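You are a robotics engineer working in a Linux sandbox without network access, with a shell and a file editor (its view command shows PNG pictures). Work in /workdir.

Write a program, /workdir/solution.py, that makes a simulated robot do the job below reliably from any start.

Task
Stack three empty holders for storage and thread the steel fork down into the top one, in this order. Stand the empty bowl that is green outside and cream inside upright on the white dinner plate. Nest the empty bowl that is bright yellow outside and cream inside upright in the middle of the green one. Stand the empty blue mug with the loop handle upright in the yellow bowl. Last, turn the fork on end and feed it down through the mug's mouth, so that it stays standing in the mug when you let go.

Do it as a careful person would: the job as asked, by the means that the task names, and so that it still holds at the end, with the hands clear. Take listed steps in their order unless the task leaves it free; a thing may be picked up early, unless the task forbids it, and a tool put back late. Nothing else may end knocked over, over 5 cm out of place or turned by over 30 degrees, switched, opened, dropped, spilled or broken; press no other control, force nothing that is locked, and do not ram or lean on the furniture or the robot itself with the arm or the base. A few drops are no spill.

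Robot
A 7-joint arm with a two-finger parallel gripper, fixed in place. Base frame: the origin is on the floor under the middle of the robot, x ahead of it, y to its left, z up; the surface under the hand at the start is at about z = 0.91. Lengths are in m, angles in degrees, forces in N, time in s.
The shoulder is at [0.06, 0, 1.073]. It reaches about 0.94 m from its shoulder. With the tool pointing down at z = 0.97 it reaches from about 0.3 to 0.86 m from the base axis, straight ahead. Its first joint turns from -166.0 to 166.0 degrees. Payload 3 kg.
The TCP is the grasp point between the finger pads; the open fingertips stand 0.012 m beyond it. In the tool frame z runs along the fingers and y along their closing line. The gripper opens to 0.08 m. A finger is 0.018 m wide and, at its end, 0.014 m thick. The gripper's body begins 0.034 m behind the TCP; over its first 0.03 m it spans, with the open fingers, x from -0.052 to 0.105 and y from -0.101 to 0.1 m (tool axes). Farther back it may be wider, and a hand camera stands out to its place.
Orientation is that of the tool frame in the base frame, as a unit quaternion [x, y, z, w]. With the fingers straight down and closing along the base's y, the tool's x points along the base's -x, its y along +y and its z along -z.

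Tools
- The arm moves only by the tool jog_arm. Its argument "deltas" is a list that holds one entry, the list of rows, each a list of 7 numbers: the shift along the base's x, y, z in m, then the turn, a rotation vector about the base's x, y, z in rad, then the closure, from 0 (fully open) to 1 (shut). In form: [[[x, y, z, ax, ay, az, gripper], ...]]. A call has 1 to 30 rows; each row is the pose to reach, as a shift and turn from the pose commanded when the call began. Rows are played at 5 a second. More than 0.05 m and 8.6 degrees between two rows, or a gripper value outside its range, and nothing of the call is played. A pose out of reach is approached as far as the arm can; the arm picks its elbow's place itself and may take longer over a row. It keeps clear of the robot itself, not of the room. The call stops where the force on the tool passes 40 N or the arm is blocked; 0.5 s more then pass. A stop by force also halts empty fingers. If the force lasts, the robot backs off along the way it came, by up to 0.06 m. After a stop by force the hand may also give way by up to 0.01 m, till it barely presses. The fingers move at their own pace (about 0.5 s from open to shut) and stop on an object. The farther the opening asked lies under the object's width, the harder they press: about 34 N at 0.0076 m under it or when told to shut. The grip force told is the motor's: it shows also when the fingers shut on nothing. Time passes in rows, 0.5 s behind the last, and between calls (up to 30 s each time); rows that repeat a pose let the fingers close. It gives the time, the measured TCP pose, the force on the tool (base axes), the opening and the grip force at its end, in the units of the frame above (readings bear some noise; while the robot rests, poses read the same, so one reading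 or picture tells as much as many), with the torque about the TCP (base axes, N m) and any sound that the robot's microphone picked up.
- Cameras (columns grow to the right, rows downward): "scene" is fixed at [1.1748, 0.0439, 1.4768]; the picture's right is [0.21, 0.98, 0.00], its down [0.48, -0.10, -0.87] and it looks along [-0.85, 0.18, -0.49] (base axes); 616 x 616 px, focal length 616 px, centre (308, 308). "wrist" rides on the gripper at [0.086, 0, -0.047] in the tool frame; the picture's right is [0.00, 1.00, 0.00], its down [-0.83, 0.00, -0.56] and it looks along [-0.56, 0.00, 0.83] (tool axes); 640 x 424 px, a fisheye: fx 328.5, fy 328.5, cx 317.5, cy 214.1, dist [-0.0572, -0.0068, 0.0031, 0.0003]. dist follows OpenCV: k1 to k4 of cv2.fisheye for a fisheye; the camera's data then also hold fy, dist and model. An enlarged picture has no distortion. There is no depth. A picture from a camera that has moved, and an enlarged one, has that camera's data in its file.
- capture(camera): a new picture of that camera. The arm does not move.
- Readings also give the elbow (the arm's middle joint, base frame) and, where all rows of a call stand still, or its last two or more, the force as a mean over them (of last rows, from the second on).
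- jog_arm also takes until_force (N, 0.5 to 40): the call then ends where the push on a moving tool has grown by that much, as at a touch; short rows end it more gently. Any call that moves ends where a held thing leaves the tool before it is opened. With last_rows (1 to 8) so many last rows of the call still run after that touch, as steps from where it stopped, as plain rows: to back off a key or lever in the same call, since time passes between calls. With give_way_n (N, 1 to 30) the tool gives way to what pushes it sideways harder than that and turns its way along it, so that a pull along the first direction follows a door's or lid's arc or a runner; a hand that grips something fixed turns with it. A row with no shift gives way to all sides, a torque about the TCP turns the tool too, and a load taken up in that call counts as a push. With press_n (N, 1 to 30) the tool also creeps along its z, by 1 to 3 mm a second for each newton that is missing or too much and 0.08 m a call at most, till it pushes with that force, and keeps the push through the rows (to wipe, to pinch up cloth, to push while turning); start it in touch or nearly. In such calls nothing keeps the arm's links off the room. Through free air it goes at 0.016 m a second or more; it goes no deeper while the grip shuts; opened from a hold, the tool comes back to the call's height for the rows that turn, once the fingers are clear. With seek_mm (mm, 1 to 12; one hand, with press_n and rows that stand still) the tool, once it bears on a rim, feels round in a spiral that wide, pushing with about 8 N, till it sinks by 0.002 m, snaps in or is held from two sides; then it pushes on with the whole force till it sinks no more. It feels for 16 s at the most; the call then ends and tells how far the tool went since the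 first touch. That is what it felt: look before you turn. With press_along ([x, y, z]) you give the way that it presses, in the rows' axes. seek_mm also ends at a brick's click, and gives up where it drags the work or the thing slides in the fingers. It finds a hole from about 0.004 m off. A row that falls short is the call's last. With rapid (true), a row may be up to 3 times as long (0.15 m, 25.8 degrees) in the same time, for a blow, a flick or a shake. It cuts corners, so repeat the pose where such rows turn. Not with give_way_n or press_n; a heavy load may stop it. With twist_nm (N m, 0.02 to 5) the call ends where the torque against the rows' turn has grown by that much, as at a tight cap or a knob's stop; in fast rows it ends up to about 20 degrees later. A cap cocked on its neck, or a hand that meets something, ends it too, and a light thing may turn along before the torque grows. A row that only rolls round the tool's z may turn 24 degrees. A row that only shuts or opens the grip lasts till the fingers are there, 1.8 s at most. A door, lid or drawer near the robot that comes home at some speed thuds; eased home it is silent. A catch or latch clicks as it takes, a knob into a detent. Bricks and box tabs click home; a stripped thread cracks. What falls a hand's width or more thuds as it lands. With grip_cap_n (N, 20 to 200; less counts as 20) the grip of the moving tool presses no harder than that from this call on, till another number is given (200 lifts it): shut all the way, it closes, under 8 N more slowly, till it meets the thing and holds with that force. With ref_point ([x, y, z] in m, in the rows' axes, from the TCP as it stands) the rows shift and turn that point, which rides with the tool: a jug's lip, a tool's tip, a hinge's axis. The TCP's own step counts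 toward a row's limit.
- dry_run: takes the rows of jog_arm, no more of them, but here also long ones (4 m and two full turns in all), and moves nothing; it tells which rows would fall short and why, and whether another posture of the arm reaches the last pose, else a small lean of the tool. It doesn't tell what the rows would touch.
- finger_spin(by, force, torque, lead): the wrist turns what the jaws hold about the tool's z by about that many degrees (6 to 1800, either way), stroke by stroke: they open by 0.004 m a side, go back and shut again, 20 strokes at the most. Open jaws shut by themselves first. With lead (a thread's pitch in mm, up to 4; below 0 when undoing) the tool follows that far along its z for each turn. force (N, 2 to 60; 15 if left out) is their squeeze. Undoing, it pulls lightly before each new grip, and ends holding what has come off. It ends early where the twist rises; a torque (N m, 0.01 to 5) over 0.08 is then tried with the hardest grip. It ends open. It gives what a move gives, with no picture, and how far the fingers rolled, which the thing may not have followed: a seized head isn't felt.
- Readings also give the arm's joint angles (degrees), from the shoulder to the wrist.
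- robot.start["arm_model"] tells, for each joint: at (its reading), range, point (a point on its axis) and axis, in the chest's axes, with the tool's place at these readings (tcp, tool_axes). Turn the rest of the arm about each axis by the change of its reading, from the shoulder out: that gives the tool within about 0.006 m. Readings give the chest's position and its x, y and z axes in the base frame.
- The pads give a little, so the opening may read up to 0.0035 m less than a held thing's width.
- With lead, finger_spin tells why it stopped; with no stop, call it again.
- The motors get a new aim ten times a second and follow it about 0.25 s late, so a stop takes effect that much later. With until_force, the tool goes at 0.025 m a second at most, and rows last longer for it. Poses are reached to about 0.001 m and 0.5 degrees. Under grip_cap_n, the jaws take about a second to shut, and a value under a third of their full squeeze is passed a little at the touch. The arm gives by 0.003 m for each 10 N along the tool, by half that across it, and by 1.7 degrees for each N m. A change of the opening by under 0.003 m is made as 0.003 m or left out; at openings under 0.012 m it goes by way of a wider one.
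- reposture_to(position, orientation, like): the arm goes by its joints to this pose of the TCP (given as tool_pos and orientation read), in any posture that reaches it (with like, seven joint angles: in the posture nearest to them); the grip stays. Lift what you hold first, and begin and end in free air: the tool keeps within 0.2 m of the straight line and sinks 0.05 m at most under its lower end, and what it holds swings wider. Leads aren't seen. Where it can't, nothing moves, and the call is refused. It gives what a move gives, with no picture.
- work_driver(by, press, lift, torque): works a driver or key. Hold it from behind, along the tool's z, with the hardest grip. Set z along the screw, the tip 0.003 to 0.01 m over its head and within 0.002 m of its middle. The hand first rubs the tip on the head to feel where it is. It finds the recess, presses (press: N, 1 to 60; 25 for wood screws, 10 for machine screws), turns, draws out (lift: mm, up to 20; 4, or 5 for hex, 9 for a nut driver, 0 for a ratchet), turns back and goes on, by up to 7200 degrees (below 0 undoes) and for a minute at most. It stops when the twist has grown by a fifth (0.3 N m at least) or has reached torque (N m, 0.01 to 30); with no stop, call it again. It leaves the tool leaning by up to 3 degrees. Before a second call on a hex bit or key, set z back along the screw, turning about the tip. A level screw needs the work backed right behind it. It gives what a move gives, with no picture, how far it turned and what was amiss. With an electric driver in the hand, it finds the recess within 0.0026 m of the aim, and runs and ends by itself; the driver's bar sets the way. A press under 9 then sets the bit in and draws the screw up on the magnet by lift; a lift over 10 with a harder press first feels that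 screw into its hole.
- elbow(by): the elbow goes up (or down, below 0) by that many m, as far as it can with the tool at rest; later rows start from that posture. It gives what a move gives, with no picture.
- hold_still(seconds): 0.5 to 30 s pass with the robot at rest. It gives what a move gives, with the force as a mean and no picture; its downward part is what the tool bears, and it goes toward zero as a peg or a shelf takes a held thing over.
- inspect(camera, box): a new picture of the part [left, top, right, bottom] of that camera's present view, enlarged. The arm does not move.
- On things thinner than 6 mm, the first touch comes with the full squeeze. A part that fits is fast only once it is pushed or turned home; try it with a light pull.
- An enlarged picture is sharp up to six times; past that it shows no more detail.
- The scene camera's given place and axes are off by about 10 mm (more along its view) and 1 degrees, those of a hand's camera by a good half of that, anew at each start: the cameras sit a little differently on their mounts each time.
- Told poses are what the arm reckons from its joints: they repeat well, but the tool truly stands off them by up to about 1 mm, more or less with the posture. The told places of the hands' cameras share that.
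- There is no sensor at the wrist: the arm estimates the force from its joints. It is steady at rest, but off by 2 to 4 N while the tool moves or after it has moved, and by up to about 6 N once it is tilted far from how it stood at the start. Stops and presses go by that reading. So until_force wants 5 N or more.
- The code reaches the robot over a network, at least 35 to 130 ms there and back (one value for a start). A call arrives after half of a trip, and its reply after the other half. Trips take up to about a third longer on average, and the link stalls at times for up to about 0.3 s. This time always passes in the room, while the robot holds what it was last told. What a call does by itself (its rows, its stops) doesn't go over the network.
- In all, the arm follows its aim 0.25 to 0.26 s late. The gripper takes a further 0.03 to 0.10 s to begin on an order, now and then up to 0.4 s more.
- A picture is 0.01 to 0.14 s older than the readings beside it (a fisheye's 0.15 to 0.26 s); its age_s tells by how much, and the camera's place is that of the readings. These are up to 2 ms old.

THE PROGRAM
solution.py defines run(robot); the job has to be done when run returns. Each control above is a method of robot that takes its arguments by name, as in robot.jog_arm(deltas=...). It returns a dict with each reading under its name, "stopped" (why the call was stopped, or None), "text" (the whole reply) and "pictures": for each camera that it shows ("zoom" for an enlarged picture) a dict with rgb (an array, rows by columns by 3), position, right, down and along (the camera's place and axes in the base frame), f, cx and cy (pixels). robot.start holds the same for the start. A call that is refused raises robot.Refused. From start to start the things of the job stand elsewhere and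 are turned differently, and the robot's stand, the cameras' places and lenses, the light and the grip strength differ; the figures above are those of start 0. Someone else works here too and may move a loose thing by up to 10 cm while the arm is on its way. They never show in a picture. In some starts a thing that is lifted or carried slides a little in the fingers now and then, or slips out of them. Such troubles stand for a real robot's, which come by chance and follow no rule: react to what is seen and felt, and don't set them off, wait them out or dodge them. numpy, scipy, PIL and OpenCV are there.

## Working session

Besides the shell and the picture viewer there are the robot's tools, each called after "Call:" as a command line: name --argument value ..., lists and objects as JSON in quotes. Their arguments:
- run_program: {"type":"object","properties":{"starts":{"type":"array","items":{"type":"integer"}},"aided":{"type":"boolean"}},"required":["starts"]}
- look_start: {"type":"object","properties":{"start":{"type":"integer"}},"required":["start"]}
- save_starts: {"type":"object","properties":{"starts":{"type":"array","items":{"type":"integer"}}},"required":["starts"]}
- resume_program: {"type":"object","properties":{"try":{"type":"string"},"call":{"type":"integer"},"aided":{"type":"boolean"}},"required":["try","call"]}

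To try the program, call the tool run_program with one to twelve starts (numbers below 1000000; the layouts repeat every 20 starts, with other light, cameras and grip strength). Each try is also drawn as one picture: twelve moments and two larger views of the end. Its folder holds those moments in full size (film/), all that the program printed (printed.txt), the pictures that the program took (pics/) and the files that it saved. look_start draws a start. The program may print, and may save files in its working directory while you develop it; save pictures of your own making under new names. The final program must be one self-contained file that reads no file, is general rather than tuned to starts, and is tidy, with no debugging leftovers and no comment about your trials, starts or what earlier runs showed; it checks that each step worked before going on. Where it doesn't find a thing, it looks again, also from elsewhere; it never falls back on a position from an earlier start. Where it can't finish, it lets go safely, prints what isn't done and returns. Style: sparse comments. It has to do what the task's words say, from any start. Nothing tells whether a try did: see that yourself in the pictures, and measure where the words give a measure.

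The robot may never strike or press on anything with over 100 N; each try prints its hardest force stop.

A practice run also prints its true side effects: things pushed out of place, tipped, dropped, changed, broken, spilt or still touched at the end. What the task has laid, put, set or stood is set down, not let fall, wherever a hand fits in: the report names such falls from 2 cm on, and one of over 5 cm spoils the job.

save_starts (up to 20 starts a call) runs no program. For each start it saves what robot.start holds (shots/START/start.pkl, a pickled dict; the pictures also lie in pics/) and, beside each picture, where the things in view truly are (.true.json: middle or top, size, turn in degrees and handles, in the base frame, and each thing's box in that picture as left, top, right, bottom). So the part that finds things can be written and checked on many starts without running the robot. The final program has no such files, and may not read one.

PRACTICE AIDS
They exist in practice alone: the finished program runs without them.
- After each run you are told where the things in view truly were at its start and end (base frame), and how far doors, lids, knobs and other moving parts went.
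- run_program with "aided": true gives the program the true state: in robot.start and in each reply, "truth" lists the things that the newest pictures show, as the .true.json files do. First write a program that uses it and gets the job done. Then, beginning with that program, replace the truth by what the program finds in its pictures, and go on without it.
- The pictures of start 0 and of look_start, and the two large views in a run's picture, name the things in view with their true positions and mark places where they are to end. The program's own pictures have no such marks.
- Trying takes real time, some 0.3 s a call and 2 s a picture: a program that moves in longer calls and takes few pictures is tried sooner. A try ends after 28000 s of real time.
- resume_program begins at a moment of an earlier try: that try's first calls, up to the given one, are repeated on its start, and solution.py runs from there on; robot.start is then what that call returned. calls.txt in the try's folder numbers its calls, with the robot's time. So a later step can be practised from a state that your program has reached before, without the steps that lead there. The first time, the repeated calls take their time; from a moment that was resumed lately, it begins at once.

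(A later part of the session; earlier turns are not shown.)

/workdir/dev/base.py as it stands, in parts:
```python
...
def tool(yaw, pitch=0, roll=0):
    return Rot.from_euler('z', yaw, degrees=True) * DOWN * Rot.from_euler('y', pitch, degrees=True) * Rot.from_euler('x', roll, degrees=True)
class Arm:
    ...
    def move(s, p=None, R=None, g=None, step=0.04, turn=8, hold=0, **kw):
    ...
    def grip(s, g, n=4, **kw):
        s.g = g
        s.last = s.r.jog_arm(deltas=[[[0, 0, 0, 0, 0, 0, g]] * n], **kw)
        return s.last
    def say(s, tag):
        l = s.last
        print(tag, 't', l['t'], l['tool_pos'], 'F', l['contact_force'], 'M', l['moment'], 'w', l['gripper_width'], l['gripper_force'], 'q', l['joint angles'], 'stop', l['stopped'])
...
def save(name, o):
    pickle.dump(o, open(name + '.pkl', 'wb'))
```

View /tmp/a.png

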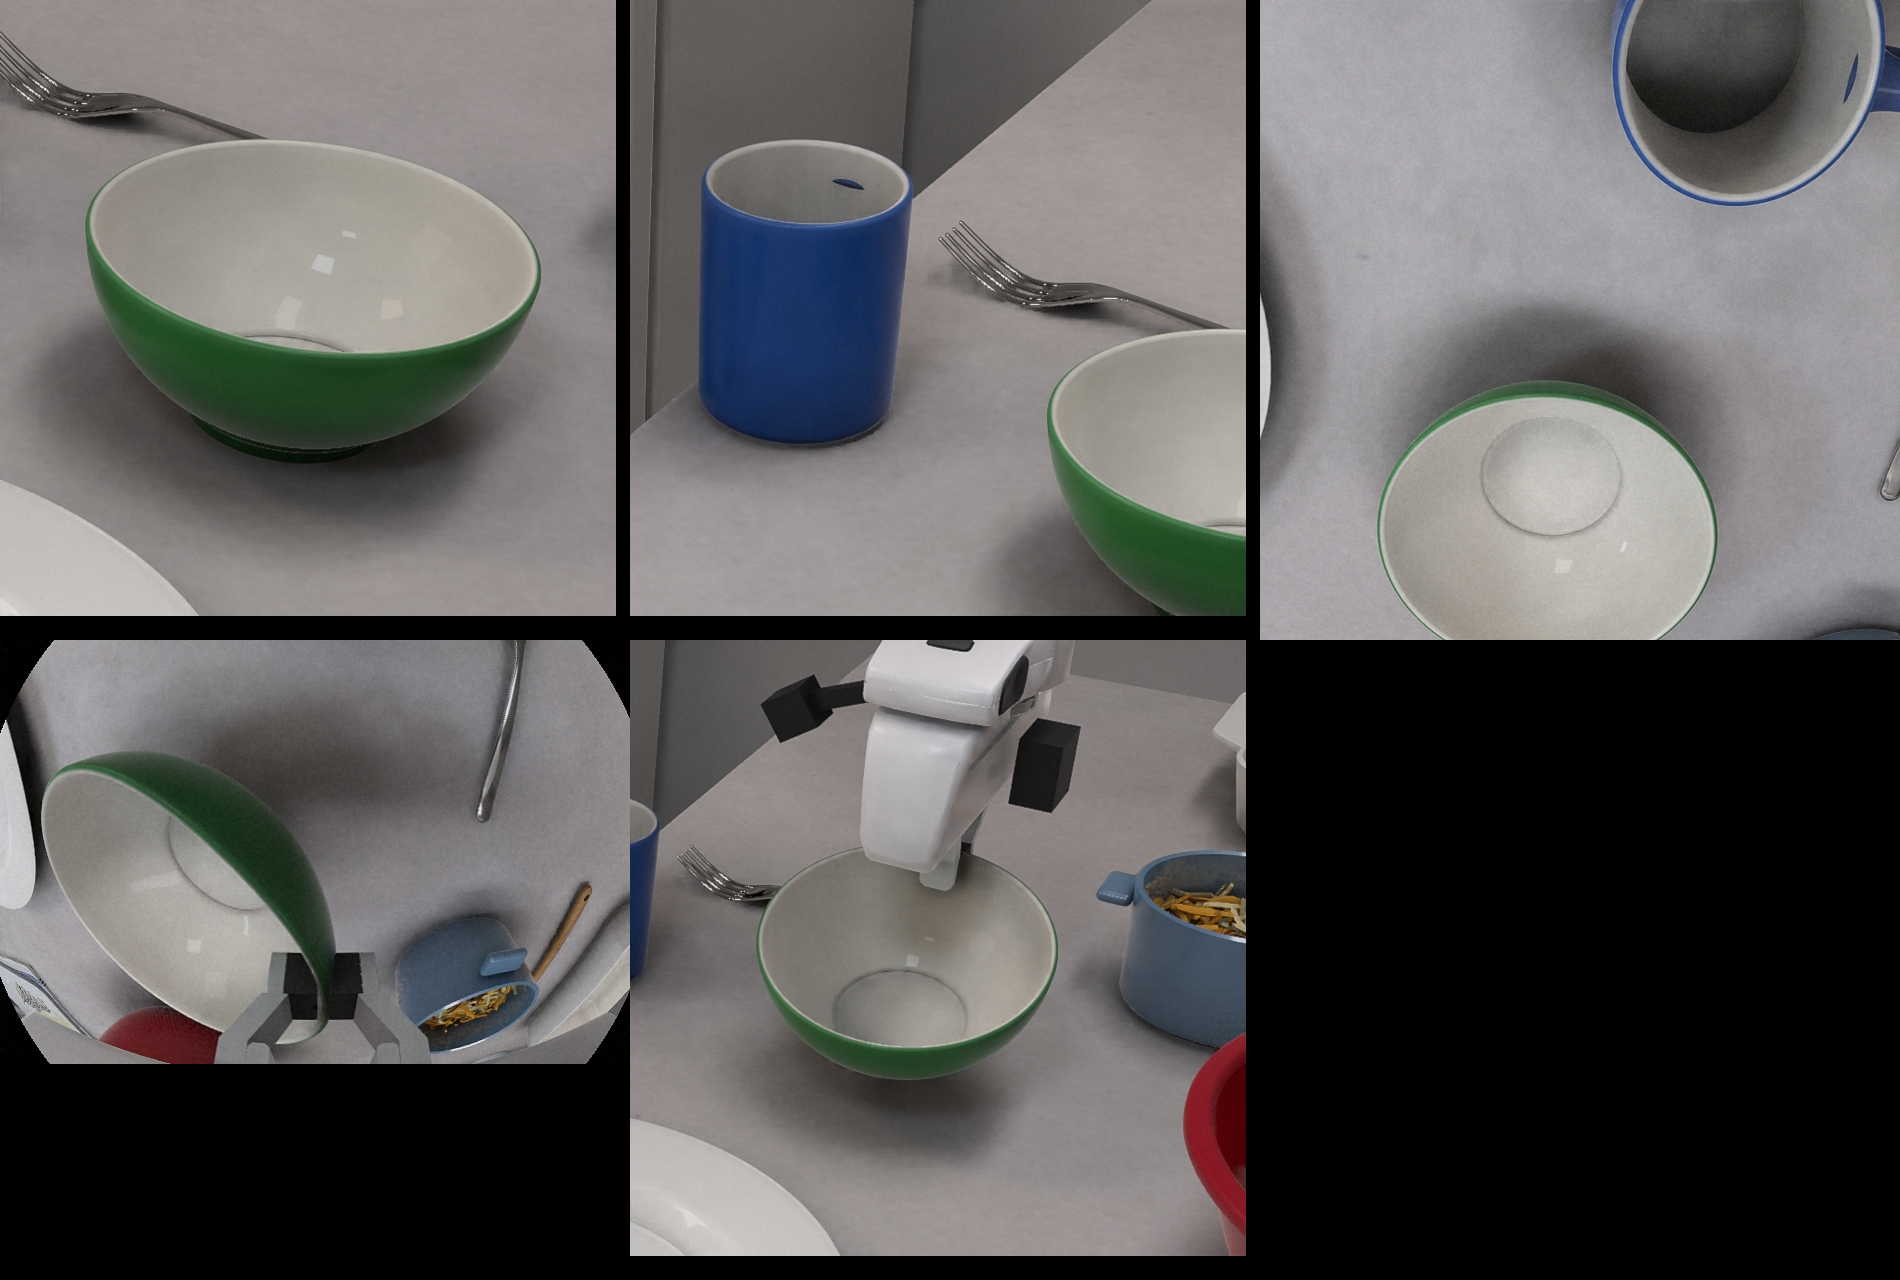

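```bash
cd /workdir; cat > dev/e2.py <<'EOF'
def tr(a, names, tag=''):
    r = a.r.capture(camera='scene')
    out = []
    for t in r['truth']:
        if t['name'] in names:
            print('   ', tag, t['name'], t['centre'], 'yaw', t['yaw'], 'tilt', t['tilt'], t['foot_top_z'], t.get('handles'))
            out.append(t)
    return out
def zoom(a, p, half=70):
    c = a.r.start['pictures']['scene']; d = np.array(p) - c['position']
    u = c['cx'] + c['f'] * (d @ c['right']) / (d @ c['along']); v = c['cy'] + c['f'] * (d @ c['down']) / (d @ c['along'])
    u = np.clip(u, half, 616 - half); v = np.clip(v, half, 616 - half)
    a.r.inspect(camera='scene', box=[int(u - half), int(v - half), int(u + half), int(v + half)])
def carry(a, c, rim, rad, depth, lean, yaw, side, dst, zlow, yaw2, names, g0=0.55):
    R = tool(yaw, 0, lean * side); y = tool(yaw).apply([0, side, 0])
    z = R.apply([0, 0, 1]); print('tool z', z, 'out', y)
    p = np.array([c[0], c[1], rim]) + rad * y + depth * z
    a.move(p - 0.06 * z + [0, 0, 0.1], R, g=g0)
    a.move(p - 0.06 * z, R); a.say('above'); a.r.capture(camera='wrist')
    a.move(p, R, step=0.02); a.say('down')
    a.grip(1.0); a.say('grip'); tr(a, names)
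    a.move(p + [0, 0, 0.12], R, step=0.02); a.say('lift'); tr(a, names); a.r.capture(camera='wrist')
    R2 = tool(yaw2, 0, lean * side); y2 = tool(yaw2).apply([0, side, 0]); z2 = R2.apply([0, 0, 1])
    q = np.array([dst[0], dst[1], 0]) + rad * y2 + depth * z2; q[2] = p[2] + 0.12
    a.move(q, R2, step=0.025, turn=6); a.say('over'); tr(a, names); a.r.capture(camera='wrist')
    q[2] = p[2] + zlow + 0.025
    a.move(q, R2, step=0.02); a.say('near')
    q[2] -= 0.035
    a.move(q, R2, step=0.003, until_force=6); a.say('touch'); print('rise', a.p[2] - p[2]); tr(a, names); a.r.capture(camera='wrist'); zoom(a, a.p)
    a.grip(0.75); a.say('open'); tr(a, names)
    a.move(a.p - 0.05 * z2, R2, step=0.015); a.say('out')
    a.move(a.p + [0, 0, 0.1], R2); a.say('up'); a.r.capture(camera='wrist')
    return tr(a, names)
def run(robot):
    a = Arm(robot)
    T = robot.start['truth']
    g, pl, ye, mug, fork = [np.array(t['centre']) for t in T[:5]]
    carry(a, g, 0.978, 0.0725, 0.003, 19, 45, -1, pl, 0.009, 45, ['cereal bowl', 'dinner plate'])
    carry(a, ye, 0.978, 0.0725, 0.001, 19, 20, -1, pl, 0.025, 30, ['cereal bowl', 'dinner plate'])
    carry(a, mug, 1.005, 0.0368, 0.008, 0, 45, -1, pl, 0.04, 30, ['cereal bowl', 'mug'], 0.6)
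    zoom(a, [pl[0], pl[1], 1.0])
EOF
cat dev/base.py dev/e2.py > solution.py
```

```text
(no output)
```

Call:
run_program --starts '[0]' --aided true

```text
start 0: the program ran to its end; ended at 64 s after 70 calls; force stops 1, the hardest at 72 N; side effects: none; picture: runs/003_start0/film.png
truly, at the start (base frame, m): cereal bowl middle [0.386, 0.482, 0.944], turned 161.0 degrees; dinner plate middle [0.528, 0.252, 0.922], turned -45.0 degrees; cereal bowl middle [0.686, 0.12, 0.944], turned -45.0 degrees; mug middle [0.203, 0.384, 0.957], turned 134.0 degrees; fork middle [0.191, 0.536, 0.921], turned -137.0 degrees
truly, at the end (base frame, m): cereal bowl middle [0.527, 0.25, 0.95], turned 165.0 degrees; dinner plate middle [0.528, 0.252, 0.922], turned -45.0 degrees; cereal bowl middle [0.527, 0.25, 0.975], turned -34.0 degrees; mug middle [0.194, 0.395, 0.957], turned 133.0 degrees; fork middle [0.191, 0.536, 0.921], turned -137.0 degrees; ramekin middle [0.817, 0.216, 0.939], turned -45.0 degrees
 150.3, 1.4, 51.8, 18.4] stop None
     cereal bowl [0.527, 0.25, 0.95] yaw 165.0 tilt 0 [0.916, 0.984] None
     cereal bowl [0.527, 0.25, 0.975] yaw -34.0 tilt 0 [0.941, 1.009] None
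     mug [0.194, 0.395, 0.957] yaw 133.0 tilt 0 [0.91, 1.005] [[0.158, 0.434, 0.965]]
lift t 51.2 [0.229, 0.3583, 1.1164] F [-0.1, -0.4, -0.3] M [0.1, -0.09, -0.08] w 0.0 26.0 q [59.6, -28.9, 4.6, 140.6, 2.3, 67.9, 17.6] stop None
     cereal bowl [0.527, 0.25, 0.95] yaw 165.0 tilt 0 [0.916, 0.984] None
     cereal bowl [0.527, 0.25, 0.975] yaw -34.0 tilt 0 [0.941, 1.009] None
     mug [0.194, 0.395, 0.957] yaw 133.0 tilt 0 [0.91, 1.005] [[0.158, 0.434, 0.965]]
over t 54.8 [0.546, 0.2196, 1.1161] F [-0.3, 0.0, 0.7] M [-0.11, -0.06, 0.06] w 0.0 25.5 q [42.4, -4.1, -17.6, 116.3, -1.2, 68.1, -4.7] stop None
     cereal bowl [0.527, 0.25, 0.95] yaw 165.0 tilt 0 [0.916, 0.984] None
     cereal bowl [0.527, 0.25, 0.975] yaw -34.0 tilt 0 [0.941, 1.009] None
     mug [0.194, 0.395, 0.957] yaw 133.0 tilt 0 [0.91, 1.005] [[0.158, 0.434, 0.965]]
near t 56.3 [0.546, 0.2202, 1.0622] F [-1.9, 0.0, -0.1] M [-0.06, -0.26, 0.01] w 0.0 25.6 q [41.8, -2.0, -17.3, 122.3, -0.6, 59.4, -5.2] stop None
touch t 59.3 [0.5467, 0.2204, 1.0269] F [0.4, 0.3, -0.9] M [0.01, 0.19, 0.16] w 0.0 25.3 q [41.4, 0.3, -17.1, 125.0, 0.3, 54.4, -5.8] stop None
rise 0.029900000000000038
     cereal bowl [0.527, 0.25, 0.95] yaw 165.0 tilt 0 [0.916, 0.984] None
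     cereal bowl [0.527, 0.25, 0.975] yaw -34.0 tilt 0 [0.941, 1.009] None
     mug [0.194, 0.395, 0.957] yaw 133.0 tilt 0 [0.91, 1.005] [[0.158, 0.434, 0.965]]
open t 61.2 [0.5467, 0.2205, 1.0269] F [-0.3, 0.7, 0.4] M [-0.07, 0.07, 0.09] w 0.0199 0.0 q [41.5, 0.5, -17.1, 124.8, -0.2, 54.8, -5.4] stop None
     cereal bowl [0.527, 0.25, 0.95] yaw 165.0 tilt 0 [0.916, 0.984] None
     cereal bowl [0.527, 0.25, 0.975] yaw -34.0 tilt 0 [0.941, 1.009] None
     mug [0.194, 0.395, 0.957] yaw 133.0 tilt 0 [0.91, 1.005] [[0.158, 0.434, 0.965]]
out t 62.8 [0.5466, 0.2203, 1.0778] F [-0.5, -0.2, -0.8] M [0.11, -0.17, -0.13] w 0.0199 0.1 q [41.1, -2.8, -16.5, 120.8, -0.8, 61.6, -5.0] stop None
up t 64.0 [0.5463, 0.2198, 1.1774] F [-1.9, -0.7, -0.4] M [-0.11, -0.33, -0.02] w 0.0199 0.2 q [40.4, -5.3, -15.4, 108.7, -1.4, 76.6, -4.6] stop None
     cereal bowl [0.527, 0.25, 0.95] yaw 165.0 tilt 0 [0.916, 0.984] None
     cereal bowl [0.527, 0.25, 0.975] yaw -34.0 tilt 0 [0.941, 1.009] None
     mug [0.194, 0.395, 0.957] yaw 133.0 tilt 0 [0.91, 1.005] [[0.158, 0.434, 0.965]]
```

```bash
cd /workdir; d=$(ls -d runs/* | tail -1); echo $d; cat $d/printed.txt; ls $d/pics | grep png | tr '\n' ' '
```

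```text
runs/003_start0
tool z [-0.23021145  0.23021145 -0.94551858] out [ 0.70710678 -0.70710678  0.        ]
above t 4.0 [0.4504, 0.4178, 1.0328] F [1.2, -0.4, 1.5] M [-0.06, 0.17, -0.05] w 0.0353 0.0 q [66.3, 7.7, -25.3, 115.9, 25.2, 60.9, -16.9] stop None
down t 5.6 [0.4364, 0.4311, 0.9747] F [-0.2, 0.0, 0.9] M [0.0, -0.03, 0.0] w 0.0353 0.0 q [66.1, 12.1, -22.6, 119.4, 29.7, 53.5, -19.7] stop None
grip t 7.2 [0.4365, 0.4312, 0.9746] F [-0.1, -0.6, 1.1] M [0.0, -0.09, -0.05] w 0.0032 34.0 q [66.2, 12.1, -22.6, 119.4, 29.6, 53.5, -19.6] stop None
     cereal bowl [0.384, 0.48, 0.945] yaw 164.0 tilt 1 [0.909, 0.981] None
     dinner plate [0.528, 0.252, 0.922] yaw -45.0 tilt 0 [0.91, 0.935] None
     cereal bowl [0.686, 0.12, 0.944] yaw -45.0 tilt 0 [0.91, 0.978] None
lift t 9.4 [0.436, 0.4313, 1.0953] F [0.0, -1.1, -2.7] M [-0.03, -0.28, -0.2] w 0.0032 34.1 q [65.1, 3.8, -22.1, 111.3, 21.7, 67.6, -10.7] stop None
     cereal bowl [0.384, 0.48, 1.065] yaw 164.0 tilt 1 [1.03, 1.101] None
     dinner plate [0.528, 0.252, 0.922] yaw -45.0 tilt 0 [0.91, 0.935] None
     cereal bowl [0.686, 0.12, 0.944] yaw -45.0 tilt 0 [0.91, 0.978] None
over t 12.5 [0.5789, 0.2011, 1.0953] F [-0.9, -1.9, -1.6] M [0.05, -0.27, -0.08] w 0.0032 34.1 q [52.4, 7.6, -38.8, 106.3, 21.6, 79.1, -37.8] stop None
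     cereal bowl [0.526, 0.25, 1.066] yaw 164.0 tilt 2 [1.029, 1.103] None
     dinner plate [0.528, 0.252, 0.922] yaw -45.0 tilt 0 [0.91, 0.935] None
     cereal bowl [0.686, 0.12, 0.944] yaw -45.0 tilt 0 [0.91, 0.978] None
near t 14.3 [0.5784, 0.202, 1.0087] F [-0.7, -0.8, -1.6] M [-0.22, -0.29, -0.04] w 0.0032 33.6 q [50.7, 12.7, -36.5, 113.3, 25.7, 68.9, -42.8] stop None
touch t 17.5 [0.5797, 0.2013, 0.9804] F [-0.1, 0.1, -1.4] M [-0.23, -0.22, -0.05] w 0.0032 33.9 q [49.7, 15.3, -35.4, 114.6, 27.7, 66.1, -44.9] stop stopped in row 12: the force on the tool changed by as much as was asked; the commanded pose now lies on the row's line, as far along as the tool got
rise 0.005236555726798042
     cereal bowl [0.527, 0.25, 0.951] yaw 165.0 tilt 1 [0.914, 0.988] None
     dinner plate [0.528, 0.252, 0.922] yaw -45.0 tilt 0 [0.91, 0.935] None
     cereal bowl [0.686, 0.12, 0.944] yaw -45.0 tilt 0 [0.91, 0.978] None
open t 19.5 [0.5787, 0.2015, 0.9801] F [-0.5, -0.1, 0.8] M [-0.04, -0.09, -0.08] w 0.0203 0.0 q [49.7, 15.1, -35.4, 114.7, 27.6, 66.0, -44.9] stop None
     cereal bowl [0.526, 0.251, 0.95] yaw 165.0 tilt 0 [0.916, 0.984] None
     dinner plate [0.528, 0.252, 0.922] yaw -45.0 tilt 0 [0.91, 0.935] None
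     cereal bowl [0.686, 0.12, 0.944] yaw -45.0 tilt 0 [0.91, 0.978] None
out t 21.0 [0.5902, 0.1896, 1.0273] F [-0.1, 0.6, -0.6] M [-0.1, 0.09, -0.23] w 0.0203 0.0 q [48.5, 12.5, -36.1, 110.6, 24.5, 71.3, -43.1] stop None
up t 22.2 [0.5907, 0.19, 1.1279] F [0.4, -0.4, 0.6] M [-0.01, -0.09, -0.1] w 0.0203 0.0 q [47.5, 7.9, -35.5, 101.0, 20.6, 83.7, -37.5] stop None
     cereal bowl [0.526, 0.251, 0.95] yaw 165.0 tilt 0 [0.916, 0.984] None
     dinner plate [0.528, 0.252, 0.922] yaw -45.0 tilt 0 [0.91, 0.935] None
     cereal bowl [0.686, 0.12, 0.944] yaw -45.0 tilt 0 [0.91, 0.978] None
tool z [-0.11135087  0.30593399 -0.94551858] out [ 0.34202014 -0.93969262  0.        ]
above t 25.4 [0.7171, 0.0329, 1.0338] F [-1.2, 0.9, 1.0] M [-0.14, -0.14, -0.09] w 0.0364 0.1 q [30.7, 31.6, -42.0, 87.3, 37.8, 80.9, -38.7] stop None
down t 27.0 [0.7113, 0.0532, 0.977] F [-0.2, -0.6, 1.3] M [0.01, -0.06, -0.03] w 0.0364 0.0 q [32.0, 33.3, -39.5, 92.9, 39.6, 73.6, -39.9] stop None
grip t 28.6 [0.711, 0.053, 0.9766] F [0.1, -0.5, 0.9] M [-0.08, -0.17, -0.09] w 0.0042 34.4 q [32.0, 33.4, -39.5, 92.7, 39.2, 73.9, -40.0] stop None
     cereal bowl [0.526, 0.251, 0.95] yaw 165.0 tilt 0 [0.916, 0.984] None
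     dinner plate [0.528, 0.252, 0.922] yaw -45.0 tilt 0 [0.91, 0.935] None
     cereal bowl [0.684, 0.12, 0.944] yaw -44.0 tilt 1 [0.909, 0.98] None
lift t 30.7 [0.7106, 0.0516, 1.097] F [-0.1, 0.0, -2.8] M [-0.25, -0.13, -0.12] w 0.0042 33.8 q [31.9, 27.7, -42.1, 83.2, 34.6, 86.5, -33.5] stop None
     cereal bowl [0.526, 0.251, 0.95] yaw 165.0 tilt 0 [0.916, 0.984] None
     dinner plate [0.528, 0.252, 0.922] yaw -45.0 tilt 0 [0.91, 0.935] None
     cereal bowl [0.684, 0.119, 1.065] yaw -44.0 tilt 1 [1.03, 1.1] None
over t 33.4 [0.5637, 0.1905, 1.0975] F [0.0, -0.5, -2.0] M [-0.1, -0.25, -0.18] w 0.0042 33.4 q [50.3, 0.1, -35.6, 114.5, 19.7, 71.6, -22.9] stop None
     cereal bowl [0.526, 0.251, 0.95] yaw 165.0 tilt 0 [0.916, 0.984] None
     dinner plate [0.528, 0.252, 0.922] yaw -45.0 tilt 0 [0.91, 0.935] None
     cereal bowl [0.526, 0.252, 1.066] yaw -34.0 tilt 1 [1.03, 1.102] None
near t 35.0 [0.5643, 0.1887, 1.0273] F [-0.2, -1.0, -2.3] M [-0.23, -0.2, 0.03] w 0.0042 34.5 q [49.2, 4.5, -34.7, 120.4, 23.6, 62.9, -27.4] stop None
touch t 37.4 [0.5655, 0.1886, 1.0079] F [0.3, -1.6, 0.0] M [-0.1, -0.08, -0.12] w 0.0042 34.2 q [48.4, 6.6, -34.1, 121.0, 25.5, 61.5, -29.8] stop stopped in row 9: the force on the tool changed by as much as was asked; the commanded pose now lies on the row's line, as far along as the tool got
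rise 0.030845518575599362
     cereal bowl [0.527, 0.25, 0.95] yaw 165.0 tilt 0 [0.916, 0.984] None
     dinner plate [0.528, 0.252, 0.922] yaw -45.0 tilt 0 [0.91, 0.935] None
     cereal bowl [0.527, 0.25, 0.976] yaw -34.0 tilt 1 [0.94, 1.012] None
open t 39.4 [0.5649, 0.1893, 1.0074] F [-1.0, -0.2, 1.4] M [-0.08, -0.25, -0.16] w 0.0199 0.1 q [48.5, 6.5, -34.1, 121.1, 25.5, 61.4, -29.7] stop None
     cereal bowl [0.527, 0.25, 0.95] yaw 165.0 tilt 0 [0.916, 0.984] None
     dinner plate [0.528, 0.252, 0.922] yaw -45.0 tilt 0 [0.91, 0.935] None
     cereal bowl [0.527, 0.25, 0.975] yaw -34.0 tilt 0 [0.941, 1.009] None
out t 40.9 [0.5725, 0.175, 1.0549] F [-1.5, -1.0, 0.2] M [0.07, -0.14, -0.22] w 0.0199 0.1 q [47.3, 3.7, -34.6, 116.9, 21.7, 67.7, -27.1] stop None
up t 42.1 [0.5725, 0.1753, 1.1545] F [-0.4, -0.6, 0.5] M [0.05, -0.23, -0.19] w 0.0199 0.1 q [46.2, -0.7, -33.4, 106.9, 17.8, 79.9, -21.2] stop None
     cereal bowl [0.527, 0.25, 0.95] yaw 165.0 tilt 0 [0.916, 0.984] None
     dinner plate [0.528, 0.252, 0.922] yaw -45.0 tilt 0 [0.91, 0.935] None
     cereal bowl [0.527, 0.25, 0.975] yaw -34.0 tilt 0 [0.941, 1.009] None
tool z [ 0.  0. -1.] out [ 0.70710678 -0.70710678  0.        ]
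above t 46.3 [0.2293, 0.3578, 1.0566] F [-0.5, 0.1, 0.4] M [-0.05, -0.11, -0.05] w 0.0322 0.0 q [61.0, -25.6, 3.5, 146.9, 1.8, 58.8, 17.9] stop None
down t 47.9 [0.2308, 0.3597, 1.0174] F [-0.2, 0.1, 3.0] M [-0.1, -0.21, 0.06] w 0.0322 0.5 q [60.2, -22.2, 4.6, 150.3, 1.4, 51.9, 18.5] stop stopped in row 3: the force on the tool passed its limit at 72 N (the readings are from after the stop); the commanded pose is now the measured one
grip t 49.5 [0.2313, 0.3597, 1.0175] F [0.2, -0.5, 4.7] M [-0.09, -0.18, 0.0] w 0.0 25.2 q [60.2, -22.2, 4.6, 150.3, 1.4, 51.8, 18.4] stop None
     cereal bowl [0.527, 0.25, 0.95] yaw 165.0 tilt 0 [0.916, 0.984] None
     cereal bowl [0.527, 0.25, 0.975] yaw -34.0 tilt 0 [0.941, 1.009] None
     mug [0.194, 0.395, 0.957] yaw 133.0 tilt 0 [0.91, 1.005] [[0.158, 0.434, 0.965]]
lift t 51.2 [0.229, 0.3583, 1.1164] F [-0.1, -0.4, -0.3] M [0.1, -0.09, -0.08] w 0.0 26.0 q [59.6, -28.9, 4.6, 140.6, 2.3, 67.9, 17.6] stop None
     cereal bowl [0.527, 0.25, 0.95] yaw 165.0 tilt 0 [0.916, 0.984] None
     cereal bowl [0.527, 0.25, 0.975] yaw -34.0 tilt 0 [0.941, 1.009] None
     mug [0.194, 0.395, 0.957] yaw 133.0 tilt 0 [0.91, 1.005] [[0.158, 0.434, 0.965]]
over t 54.8 [0.546, 0.2196, 1.1161] F [-0.3, 0.0, 0.7] M [-0.11, -0.06, 0.06] w 0.0 25.5 q [42.4, -4.1, -17.6, 116.3, -1.2, 68.1, -4.7] stop None
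     cereal bowl [0.527, 0.25, 0.95] yaw 165.0 tilt 0 [0.916, 0.984] None
     cereal bowl [0.527, 0.25, 0.975] yaw -34.0 tilt 0 [0.941, 1.009] None
     mug [0.194, 0.395, 0.957] yaw 133.0 tilt 0 [0.91, 1.005] [[0.158, 0.434, 0.965]]
near t 56.3 [0.546, 0.2202, 1.0622] F [-1.9, 0.0, -0.1] M [-0.06, -0.26, 0.01] w 0.0 25.6 q [41.8, -2.0, -17.3, 122.3, -0.6, 59.4, -5.2] stop None
touch t 59.3 [0.5467, 0.2204, 1.0269] F [0.4, 0.3, -0.9] M [0.01, 0.19, 0.16] w 0.0 25.3 q [41.4, 0.3, -17.1, 125.0, 0.3, 54.4, -5.8] stop None
rise 0.029900000000000038
     cereal bowl [0.527, 0.25, 0.95] yaw 165.0 tilt 0 [0.916, 0.984] None
     cereal bowl [0.527, 0.25, 0.975] yaw -34.0 tilt 0 [0.941, 1.009] None
     mug [0.194, 0.395, 0.957] yaw 133.0 tilt 0 [0.91, 1.005] [[0.158, 0.434, 0.965]]
open t 61.2 [0.5467, 0.2205, 1.0269] F [-0.3, 0.7, 0.4] M [-0.07, 0.07, 0.09] w 0.0199 0.0 q [41.5, 0.5, -17.1, 124.8, -0.2, 54.8, -5.4] stop None
     cereal bowl [0.527, 0.25, 0.95] yaw 165.0 tilt 0 [0.916, 0.984] None
     cereal bowl [0.527, 0.25, 0.975] yaw -34.0 tilt 0 [0.941, 1.009] None
     mug [0.194, 0.395, 0.957] yaw 133.0 tilt 0 [0.91, 1.005] [[0.158, 0.434, 0.965]]
out t 62.8 [0.5466, 0.2203, 1.0778] F [-0.5, -0.2, -0.8] M [0.11, -0.17, -0.13] w 0.0199 0.1 q [41.1, -2.8, -16.5, 120.8, -0.8, 61.6, -5.0] stop None
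up t 64.0 [0.5463, 0.2198, 1.1774] F [-1.9, -0.7, -0.4] M [-0.11, -0.33, -0.02] w 0.0199 0.2 q [40.4, -5.3, -15.4, 108.7, -1.4, 76.6, -4.6] stop None
     cereal bowl [0.527, 0.25, 0.95] yaw 165.0 tilt 0 [0.916, 0.984] None
     cereal bowl [0.527, 0.25, 0.975] yaw -34.0 tilt 0 [0.941, 1.009] None
     mug [0.194, 0.395, 0.957] yaw 133.0 tilt 0 [0.91, 1.005] [[0.158, 0.434, 0.965]]
000_scene.png 000_wrist.png 003_wrist.png 007_scene.png 009_scene.png 010_wrist.png 012_scene.png 013_wrist.png 016_scene.png 017_wrist.png 018_zoom.png 020_scene.png 023_wrist.png 024_scene.png 027_wrist.png 031_scene.png 033_scene.png 034_wrist.png 036_scene.png 037_wrist.png 040_scene.png 041_wrist.png 042_zoom.png 044_scene.png 047_wrist.png 048_scene.png 051_wrist.png 055_scene.png 057_scene.png 058_wrist.png 060_scene.png 061_wrist.png 064_scene.png 065_wrist.png 066_zoom.png 068_scene.png 071_wrist.png 072_scene.png 073_zoom.png 
```

```bash
cd /workdir; sed -n 40,48p runs/003_start0/calls.txt; python - <<'EOF'
s=open('dev/e2.py').read()
s=s[:s.index('def run')]
s=s.replace("c = a.r.start['pictures']['scene']","c = a.scene")
s=s.replace("a.move(p, R, step=0.02); a.say('down')","a.move(p, R, step=0.02, until_force=10); a.say('down')")
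s+='''
def run(robot):
    a = Arm(robot); a.g = 0.5
    a.scene = robot.capture(camera='scene')['pictures']['scene']
    pl = np.array([0.527, 0.25]); mug = np.array([0.2157, 0.371])
    carry(a, mug, 1.005, 0.0368, 0.008, 0, 45, -1, pl, 0.04, 30, ['cereal bowl', 'mug'], 0.6)
    zoom(a, [pl[0], pl[1], 1.0])
    f = np.array([0.191, 0.536]); yaw = -137 + 360
    u = np.array([np.cos(np.radians(yaw)), np.sin(np.radians(yaw)), 0])
    for ps, side in ((133, 0.14), (43, 0.03)):
        R = tool(ps); x = R.apply([1, 0, 0])
        a.move(np.r_[f, 1.15] - (side) * x + 0.086 * 0 * x if side < 0.1 else np.r_[f, 1.0] + 0.05 * x, R, g=0)
        robot.capture(camera='wrist'); robot.inspect(camera='wrist', box=[120, 20, 520, 420])
        a.move(a.p + [0, 0, 0.1])
    a.say('end')
'''
open('dev/e3.py','w').write(s)
EOF
cat dev/base.py dev/e3.py > solution.py
```

```text
40 37.8 s inspect
41 39.4 s jog_arm
42 39.5 s capture
43 40.9 s jog_arm
44 42.1 s jog_arm
45 42.2 s capture
46 42.4 s capture
47 45.1 s jog_arm
48 46.3 s jog_arm
```

Call:
resume_program --try "003_start0" --call 44 --aided true

```text
start 0: the program ran to its end; ended at 75 s after 33 calls; force stops 0; side effects: none; picture: runs/004_start0/film.png
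truly, at the start (base frame, m): cereal bowl middle [0.386, 0.482, 0.944], turned 161.0 degrees; dinner plate middle [0.528, 0.252, 0.922], turned -45.0 degrees; cereal bowl middle [0.686, 0.12, 0.944], turned -45.0 degrees; mug middle [0.203, 0.384, 0.957], turned 134.0 degrees; fork middle [0.191, 0.536, 0.921], turned -137.0 degrees
truly, at the end (base frame, m): cereal bowl middle [0.527, 0.25, 0.95], turned 165.0 degrees; dinner plate middle [0.528, 0.252, 0.922], turned -45.0 degrees; cereal bowl middle [0.525, 0.254, 0.975], turned -34.0 degrees; mug middle [0.518, 0.265, 1.001], turned 121.0 degrees; fork middle [0.191, 0.536, 0.921], turned -137.0 degrees; cheese bowl middle [0.346, 0.714, 0.946], turned -45.0 degrees
[-1.5, 1.0, -2.6] M [-0.17, -0.22, -0.14] w 0.0059 34.2 q [61.4, -29.6, 0.8, 141.1, 0.0, 69.1, 17.0] stop None
     cereal bowl [0.527, 0.25, 0.95] yaw 165.0 tilt 0 [0.916, 0.984] None
     cereal bowl [0.527, 0.25, 0.975] yaw -34.0 tilt 0 [0.941, 1.009] None
     mug [0.204, 0.381, 1.075] yaw 135.0 tilt 2 [1.025, 1.125] [[0.166, 0.42, 1.081]]
over t 56.5 [0.5463, 0.2179, 1.1166] F [-0.8, 0.3, -1.4] M [-0.36, -0.13, -0.08] w 0.0059 34.4 q [43.7, -4.7, -19.0, 116.9, -1.4, 67.3, -4.7] stop None
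     cereal bowl [0.527, 0.25, 0.95] yaw 165.0 tilt 0 [0.916, 0.984] None
     cereal bowl [0.527, 0.25, 0.975] yaw -34.0 tilt 0 [0.941, 1.009] None
     mug [0.519, 0.265, 1.076] yaw 119.0 tilt 1 [1.027, 1.125] [[0.493, 0.311, 1.082]]
near t 58.0 [0.545, 0.2189, 1.0621] F [-1.9, 0.5, -2.7] M [-0.23, -0.24, 0.02] w 0.0059 34.4 q [43.1, -2.2, -18.6, 122.4, -0.9, 59.6, -5.0] stop None
touch t 60.4 [0.546, 0.2175, 1.0424] F [-0.5, 0.6, -2.0] M [-0.29, -0.08, 0.15] w 0.0059 33.7 q [42.8, -0.9, -18.6, 124.0, -0.4, 56.9, -5.6] stop stopped in row 9: the force on the tool changed by as much as was asked; the commanded pose now lies on the row's line, as far along as the tool got
rise 0.04540000000000011
     cereal bowl [0.527, 0.25, 0.95] yaw 165.0 tilt 0 [0.916, 0.984] None
     cereal bowl [0.525, 0.254, 0.975] yaw -34.0 tilt 0 [0.941, 1.009] None
     mug [0.519, 0.264, 1.002] yaw 119.0 tilt 2 [0.953, 1.051] [[0.493, 0.311, 1.008]]
open t 62.3 [0.5453, 0.2187, 1.0427] F [0.7, 0.1, 0.6] M [-0.01, -0.01, 0.04] w 0.0199 0.1 q [42.8, -0.9, -18.5, 124.0, -0.4, 56.9, -5.4] stop None
     cereal bowl [0.527, 0.25, 0.95] yaw 165.0 tilt 0 [0.916, 0.984] None
     cereal bowl [0.525, 0.254, 0.975] yaw -34.0 tilt 0 [0.941, 1.009] None
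     mug [0.518, 0.264, 1.001] yaw 120.0 tilt 1 [0.952, 1.051] [[0.491, 0.31, 1.011]]
out t 63.9 [0.5454, 0.2181, 1.0925] F [-0.6, 1.3, -0.5] M [-0.29, -0.21, -0.13] w 0.0199 0.1 q [42.4, -3.7, -17.9, 119.5, -1.3, 64.1, -4.8] stop None
up t 65.1 [0.5449, 0.218, 1.1922] F [-0.9, -0.1, 0.1] M [0.0, -0.14, -0.07] w 0.0199 0.0 q [41.7, -5.9, -16.6, 107.3, -1.7, 78.4, -4.4] stop None
     cereal bowl [0.527, 0.25, 0.95] yaw 165.0 tilt 0 [0.916, 0.984] None
     cereal bowl [0.525, 0.254, 0.975] yaw -34.0 tilt 0 [0.941, 1.009] None
     mug [0.518, 0.265, 1.001] yaw 121.0 tilt 3 [0.951, 1.051] [[0.49, 0.31, 1.012]]
end t 74.8 [0.2131, 0.5561, 1.2501] F [-1.3, 0.2, 0.4] M [-0.1, -0.1, -0.02] w 0.0801 0.0 q [62.9, 4.0, 12.2, 87.3, -0.8, 89.0, 32.2] stop None
```

```bash
cd /workdir; cat > dev/mont.py <<'EOF'
import sys, glob, os
from PIL import Image, ImageDraw
d = sys.argv[1]; names = sys.argv[2:]
fs = []
for n in names:
    fs += sorted(glob.glob(f'{d}/{n}'))
cols = 3 if len(fs) > 4 else 2
ims = [Image.open(f).convert('RGB') for f in fs]
h = max(i.size[1] for i in ims); w = max(i.size[0] for i in ims)
im = Image.new('RGB', (w * cols, h * ((len(fs) + cols - 1) // cols)))
for i, (f, m) in enumerate(zip(fs, ims)):
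    ImageDraw.Draw(m).text((3, 3), os.path.basename(f), fill=(255, 255, 0))
    im.paste(m, ((i % cols) * w, (i // cols) * h))
im.save('/tmp/a.png'); print(len(fs))
EOF
ls runs/004_start0/pics | grep png | tr '\n' ' '; python dev/mont.py runs/004_start0/pics '*wrist.png' '*zoom.png'
```

```text
052_scene.png 055_wrist.png 059_scene.png 061_scene.png 062_wrist.png 064_scene.png 065_wrist.png 068_scene.png 069_wrist.png 070_zoom.png 072_scene.png 075_wrist.png 076_scene.png 077_zoom.png 079_wrist.png 080_zoom.png 084_wrist.png 085_zoom.png 11
```

View /tmp/a.png

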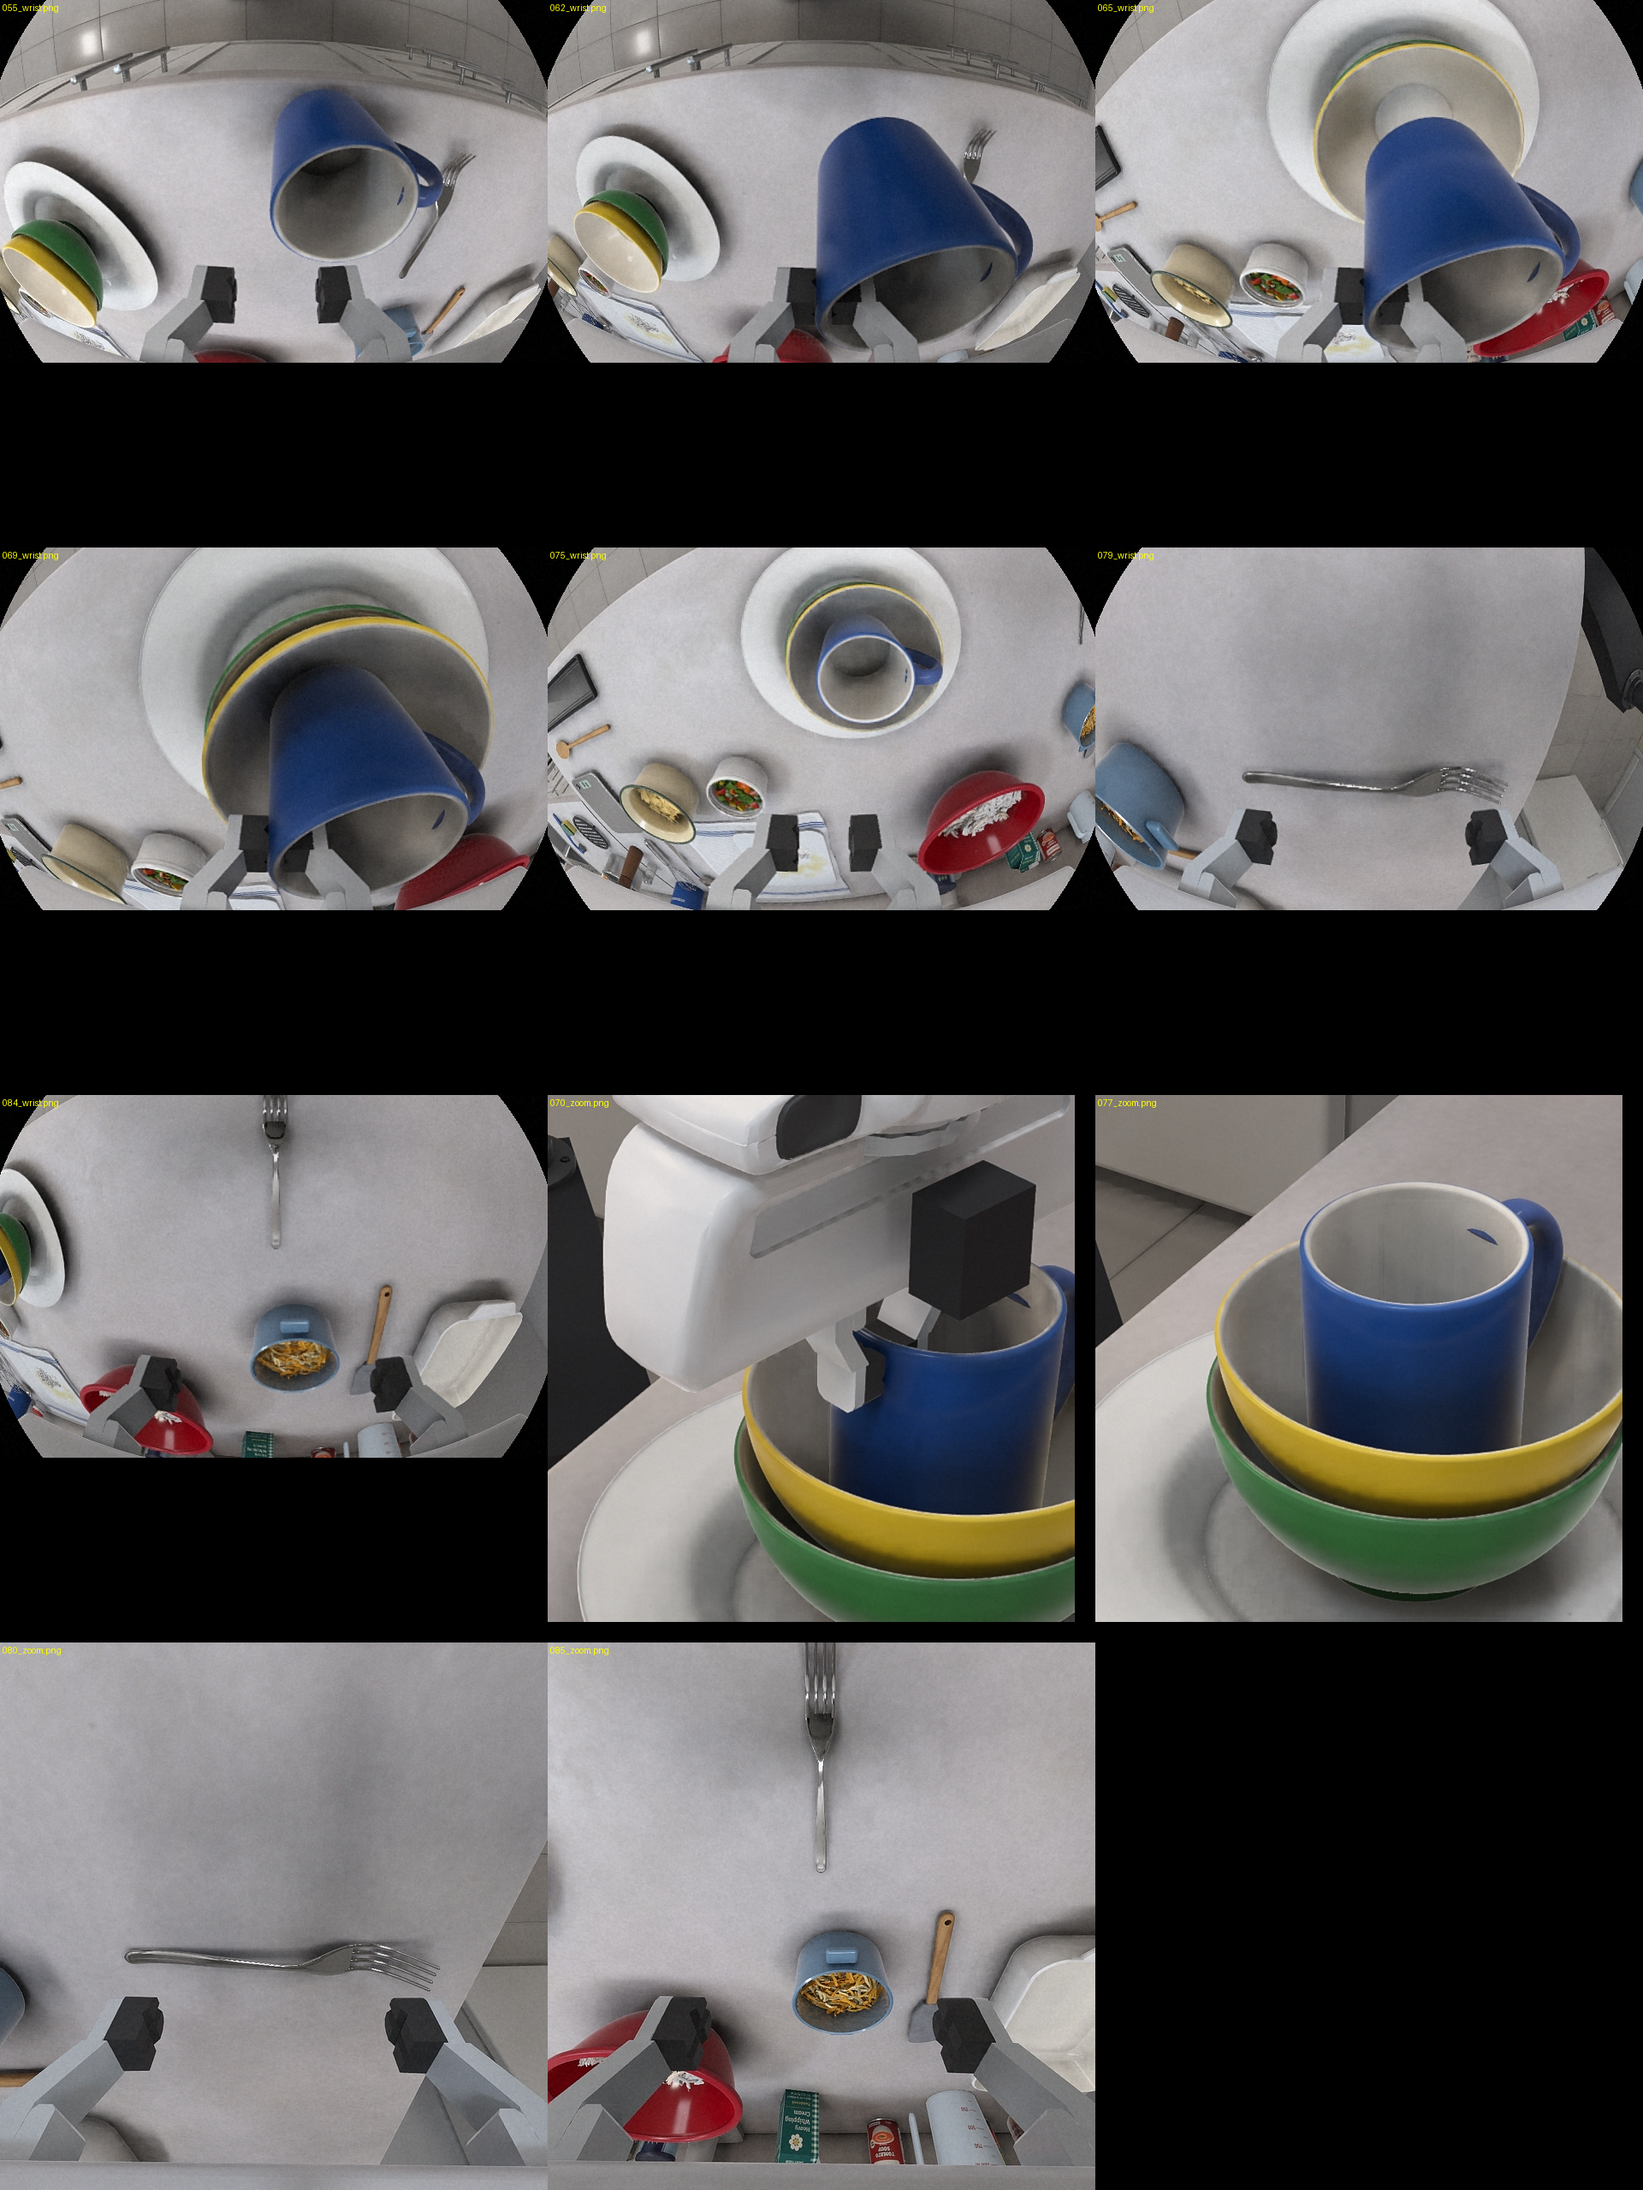

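```bash
cd /workdir; tail -3 runs/004_start0/calls.txt; python - <<'EOF'
s=open('dev/e3.py').read()
s=s[:s.index('def carry')]
s+='''
def frame(u, w):
    return Rot.from_matrix(np.c_[u, np.cross(w, u), w])
def run(robot):
    a = Arm(robot); a.g = 0.5
    a.scene = robot.capture(camera='scene')['pictures']['scene']
    Z = np.array([0, 0, 1.])
    f = np.array([0.191, 0.536, 0.91]); yaw = -137 + 360
    u = np.array([np.cos(np.radians(yaw)), np.sin(np.radians(yaw)), 0])
    F = frame(u, Z)
    T = 20; CAM = -1; LEAN = 12
    t = np.radians(T)
    z = np.array([np.sin(t), 0, -np.cos(t)]); x = CAM * np.array([np.cos(t), 0, np.sin(t)])
    G = Rot.from_matrix(np.c_[x, np.cross(z, x), z])
    R = F * G
    h = 0.012 * np.cos(t) + 0.009 * np.sin(t)
    p = f - 0.05 * u + h * Z - 0.008 * np.sin(t) * u
    a.move(a.p, tool(133), g=0.6); a.move(p + 0.15 * Z, R); a.say('a')
    a.move(p + 0.02 * Z, R); a.say('b')
    a.move(p - 0.01 * Z, R, until_force=6, step=0.003); a.say('touch'); print('h', a.p[2] - 0.91, h)
    a.move(a.p + 0.001 * Z, R); a.say('back')
    a.grip(1); a.say('grip'); tr(a, ['fork']); robot.capture(camera='wrist'); zoom(a, a.p, 52)
    tip = R.inv().apply(f + 0.0975 * u + 0.021 * Z - a.p)
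    a.move(a.p + 0.1 * Z, R, step=0.02); a.say('lift'); tr(a, ['fork']); robot.capture(camera='wrist')
    m = np.array([0.527, 0.25, 1.048])
    for az in (-90, -60, -120, 90, 180):
        pass
    a0 = np.degrees(np.arctan2(m[1], m[0])) + 180 + 75
    n = np.array([np.cos(np.radians(a0)), np.sin(np.radians(a0)), 0])
    def RR(l):
        l = np.radians(l)
        return frame(-np.cos(l) * Z + np.sin(l) * n, np.cos(l) * n + np.sin(l) * Z) * G
    a.move(a.p + 0.2 * Z)
    R2 = RR(0)
    q = m + 0.03 * Z + 0.005 * n - R2.apply(tip)
    print(robot.dry_run(deltas=[[[*(q - a.p), *(R2 * a.R.inv()).as_rotvec(), 1]]])['text'])
    a.move(q, R2); a.say('over'); tr(a, ['fork']); robot.capture(camera='wrist'); zoom(a, a.p, 90)
    a.move(q - 0.09 * Z, R2, step=0.015); a.say('in'); tr(a, ['fork'])
    a.move(q - 0.125 * Z, R2, step=0.003, until_force=5); a.say('touch'); tr(a, ['fork', 'mug']); robot.capture(camera='wrist'); zoom(a, a.p, 90)
    tp = a.p + a.R.apply(tip); print('tip', tp)
    R3 = RR(LEAN)
    a.move(tp + 0.001 * Z - R3.apply(tip), R3, step=0.01, turn=3); a.say('lean'); tr(a, ['fork', 'mug']); zoom(a, a.p, 90)
    a.grip(0.6); a.say('open'); tr(a, ['fork', 'mug'])
    a.move(a.p - 0.08 * R3.apply(Z), R3, step=0.02); a.say('out'); tr(a, ['fork', 'mug']); robot.capture(camera='wrist'); zoom(a, m, 90)
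    robot.hold_still(seconds=5); tr(a, ['fork', 'mug'])
'''
open('dev/e4.py','w').write(s)
EOF
cat dev/base.py dev/e4.py > solution.py
```

```text
75 73.4 s capture
76 73.5 s inspect
77 74.8 s jog_arm
```

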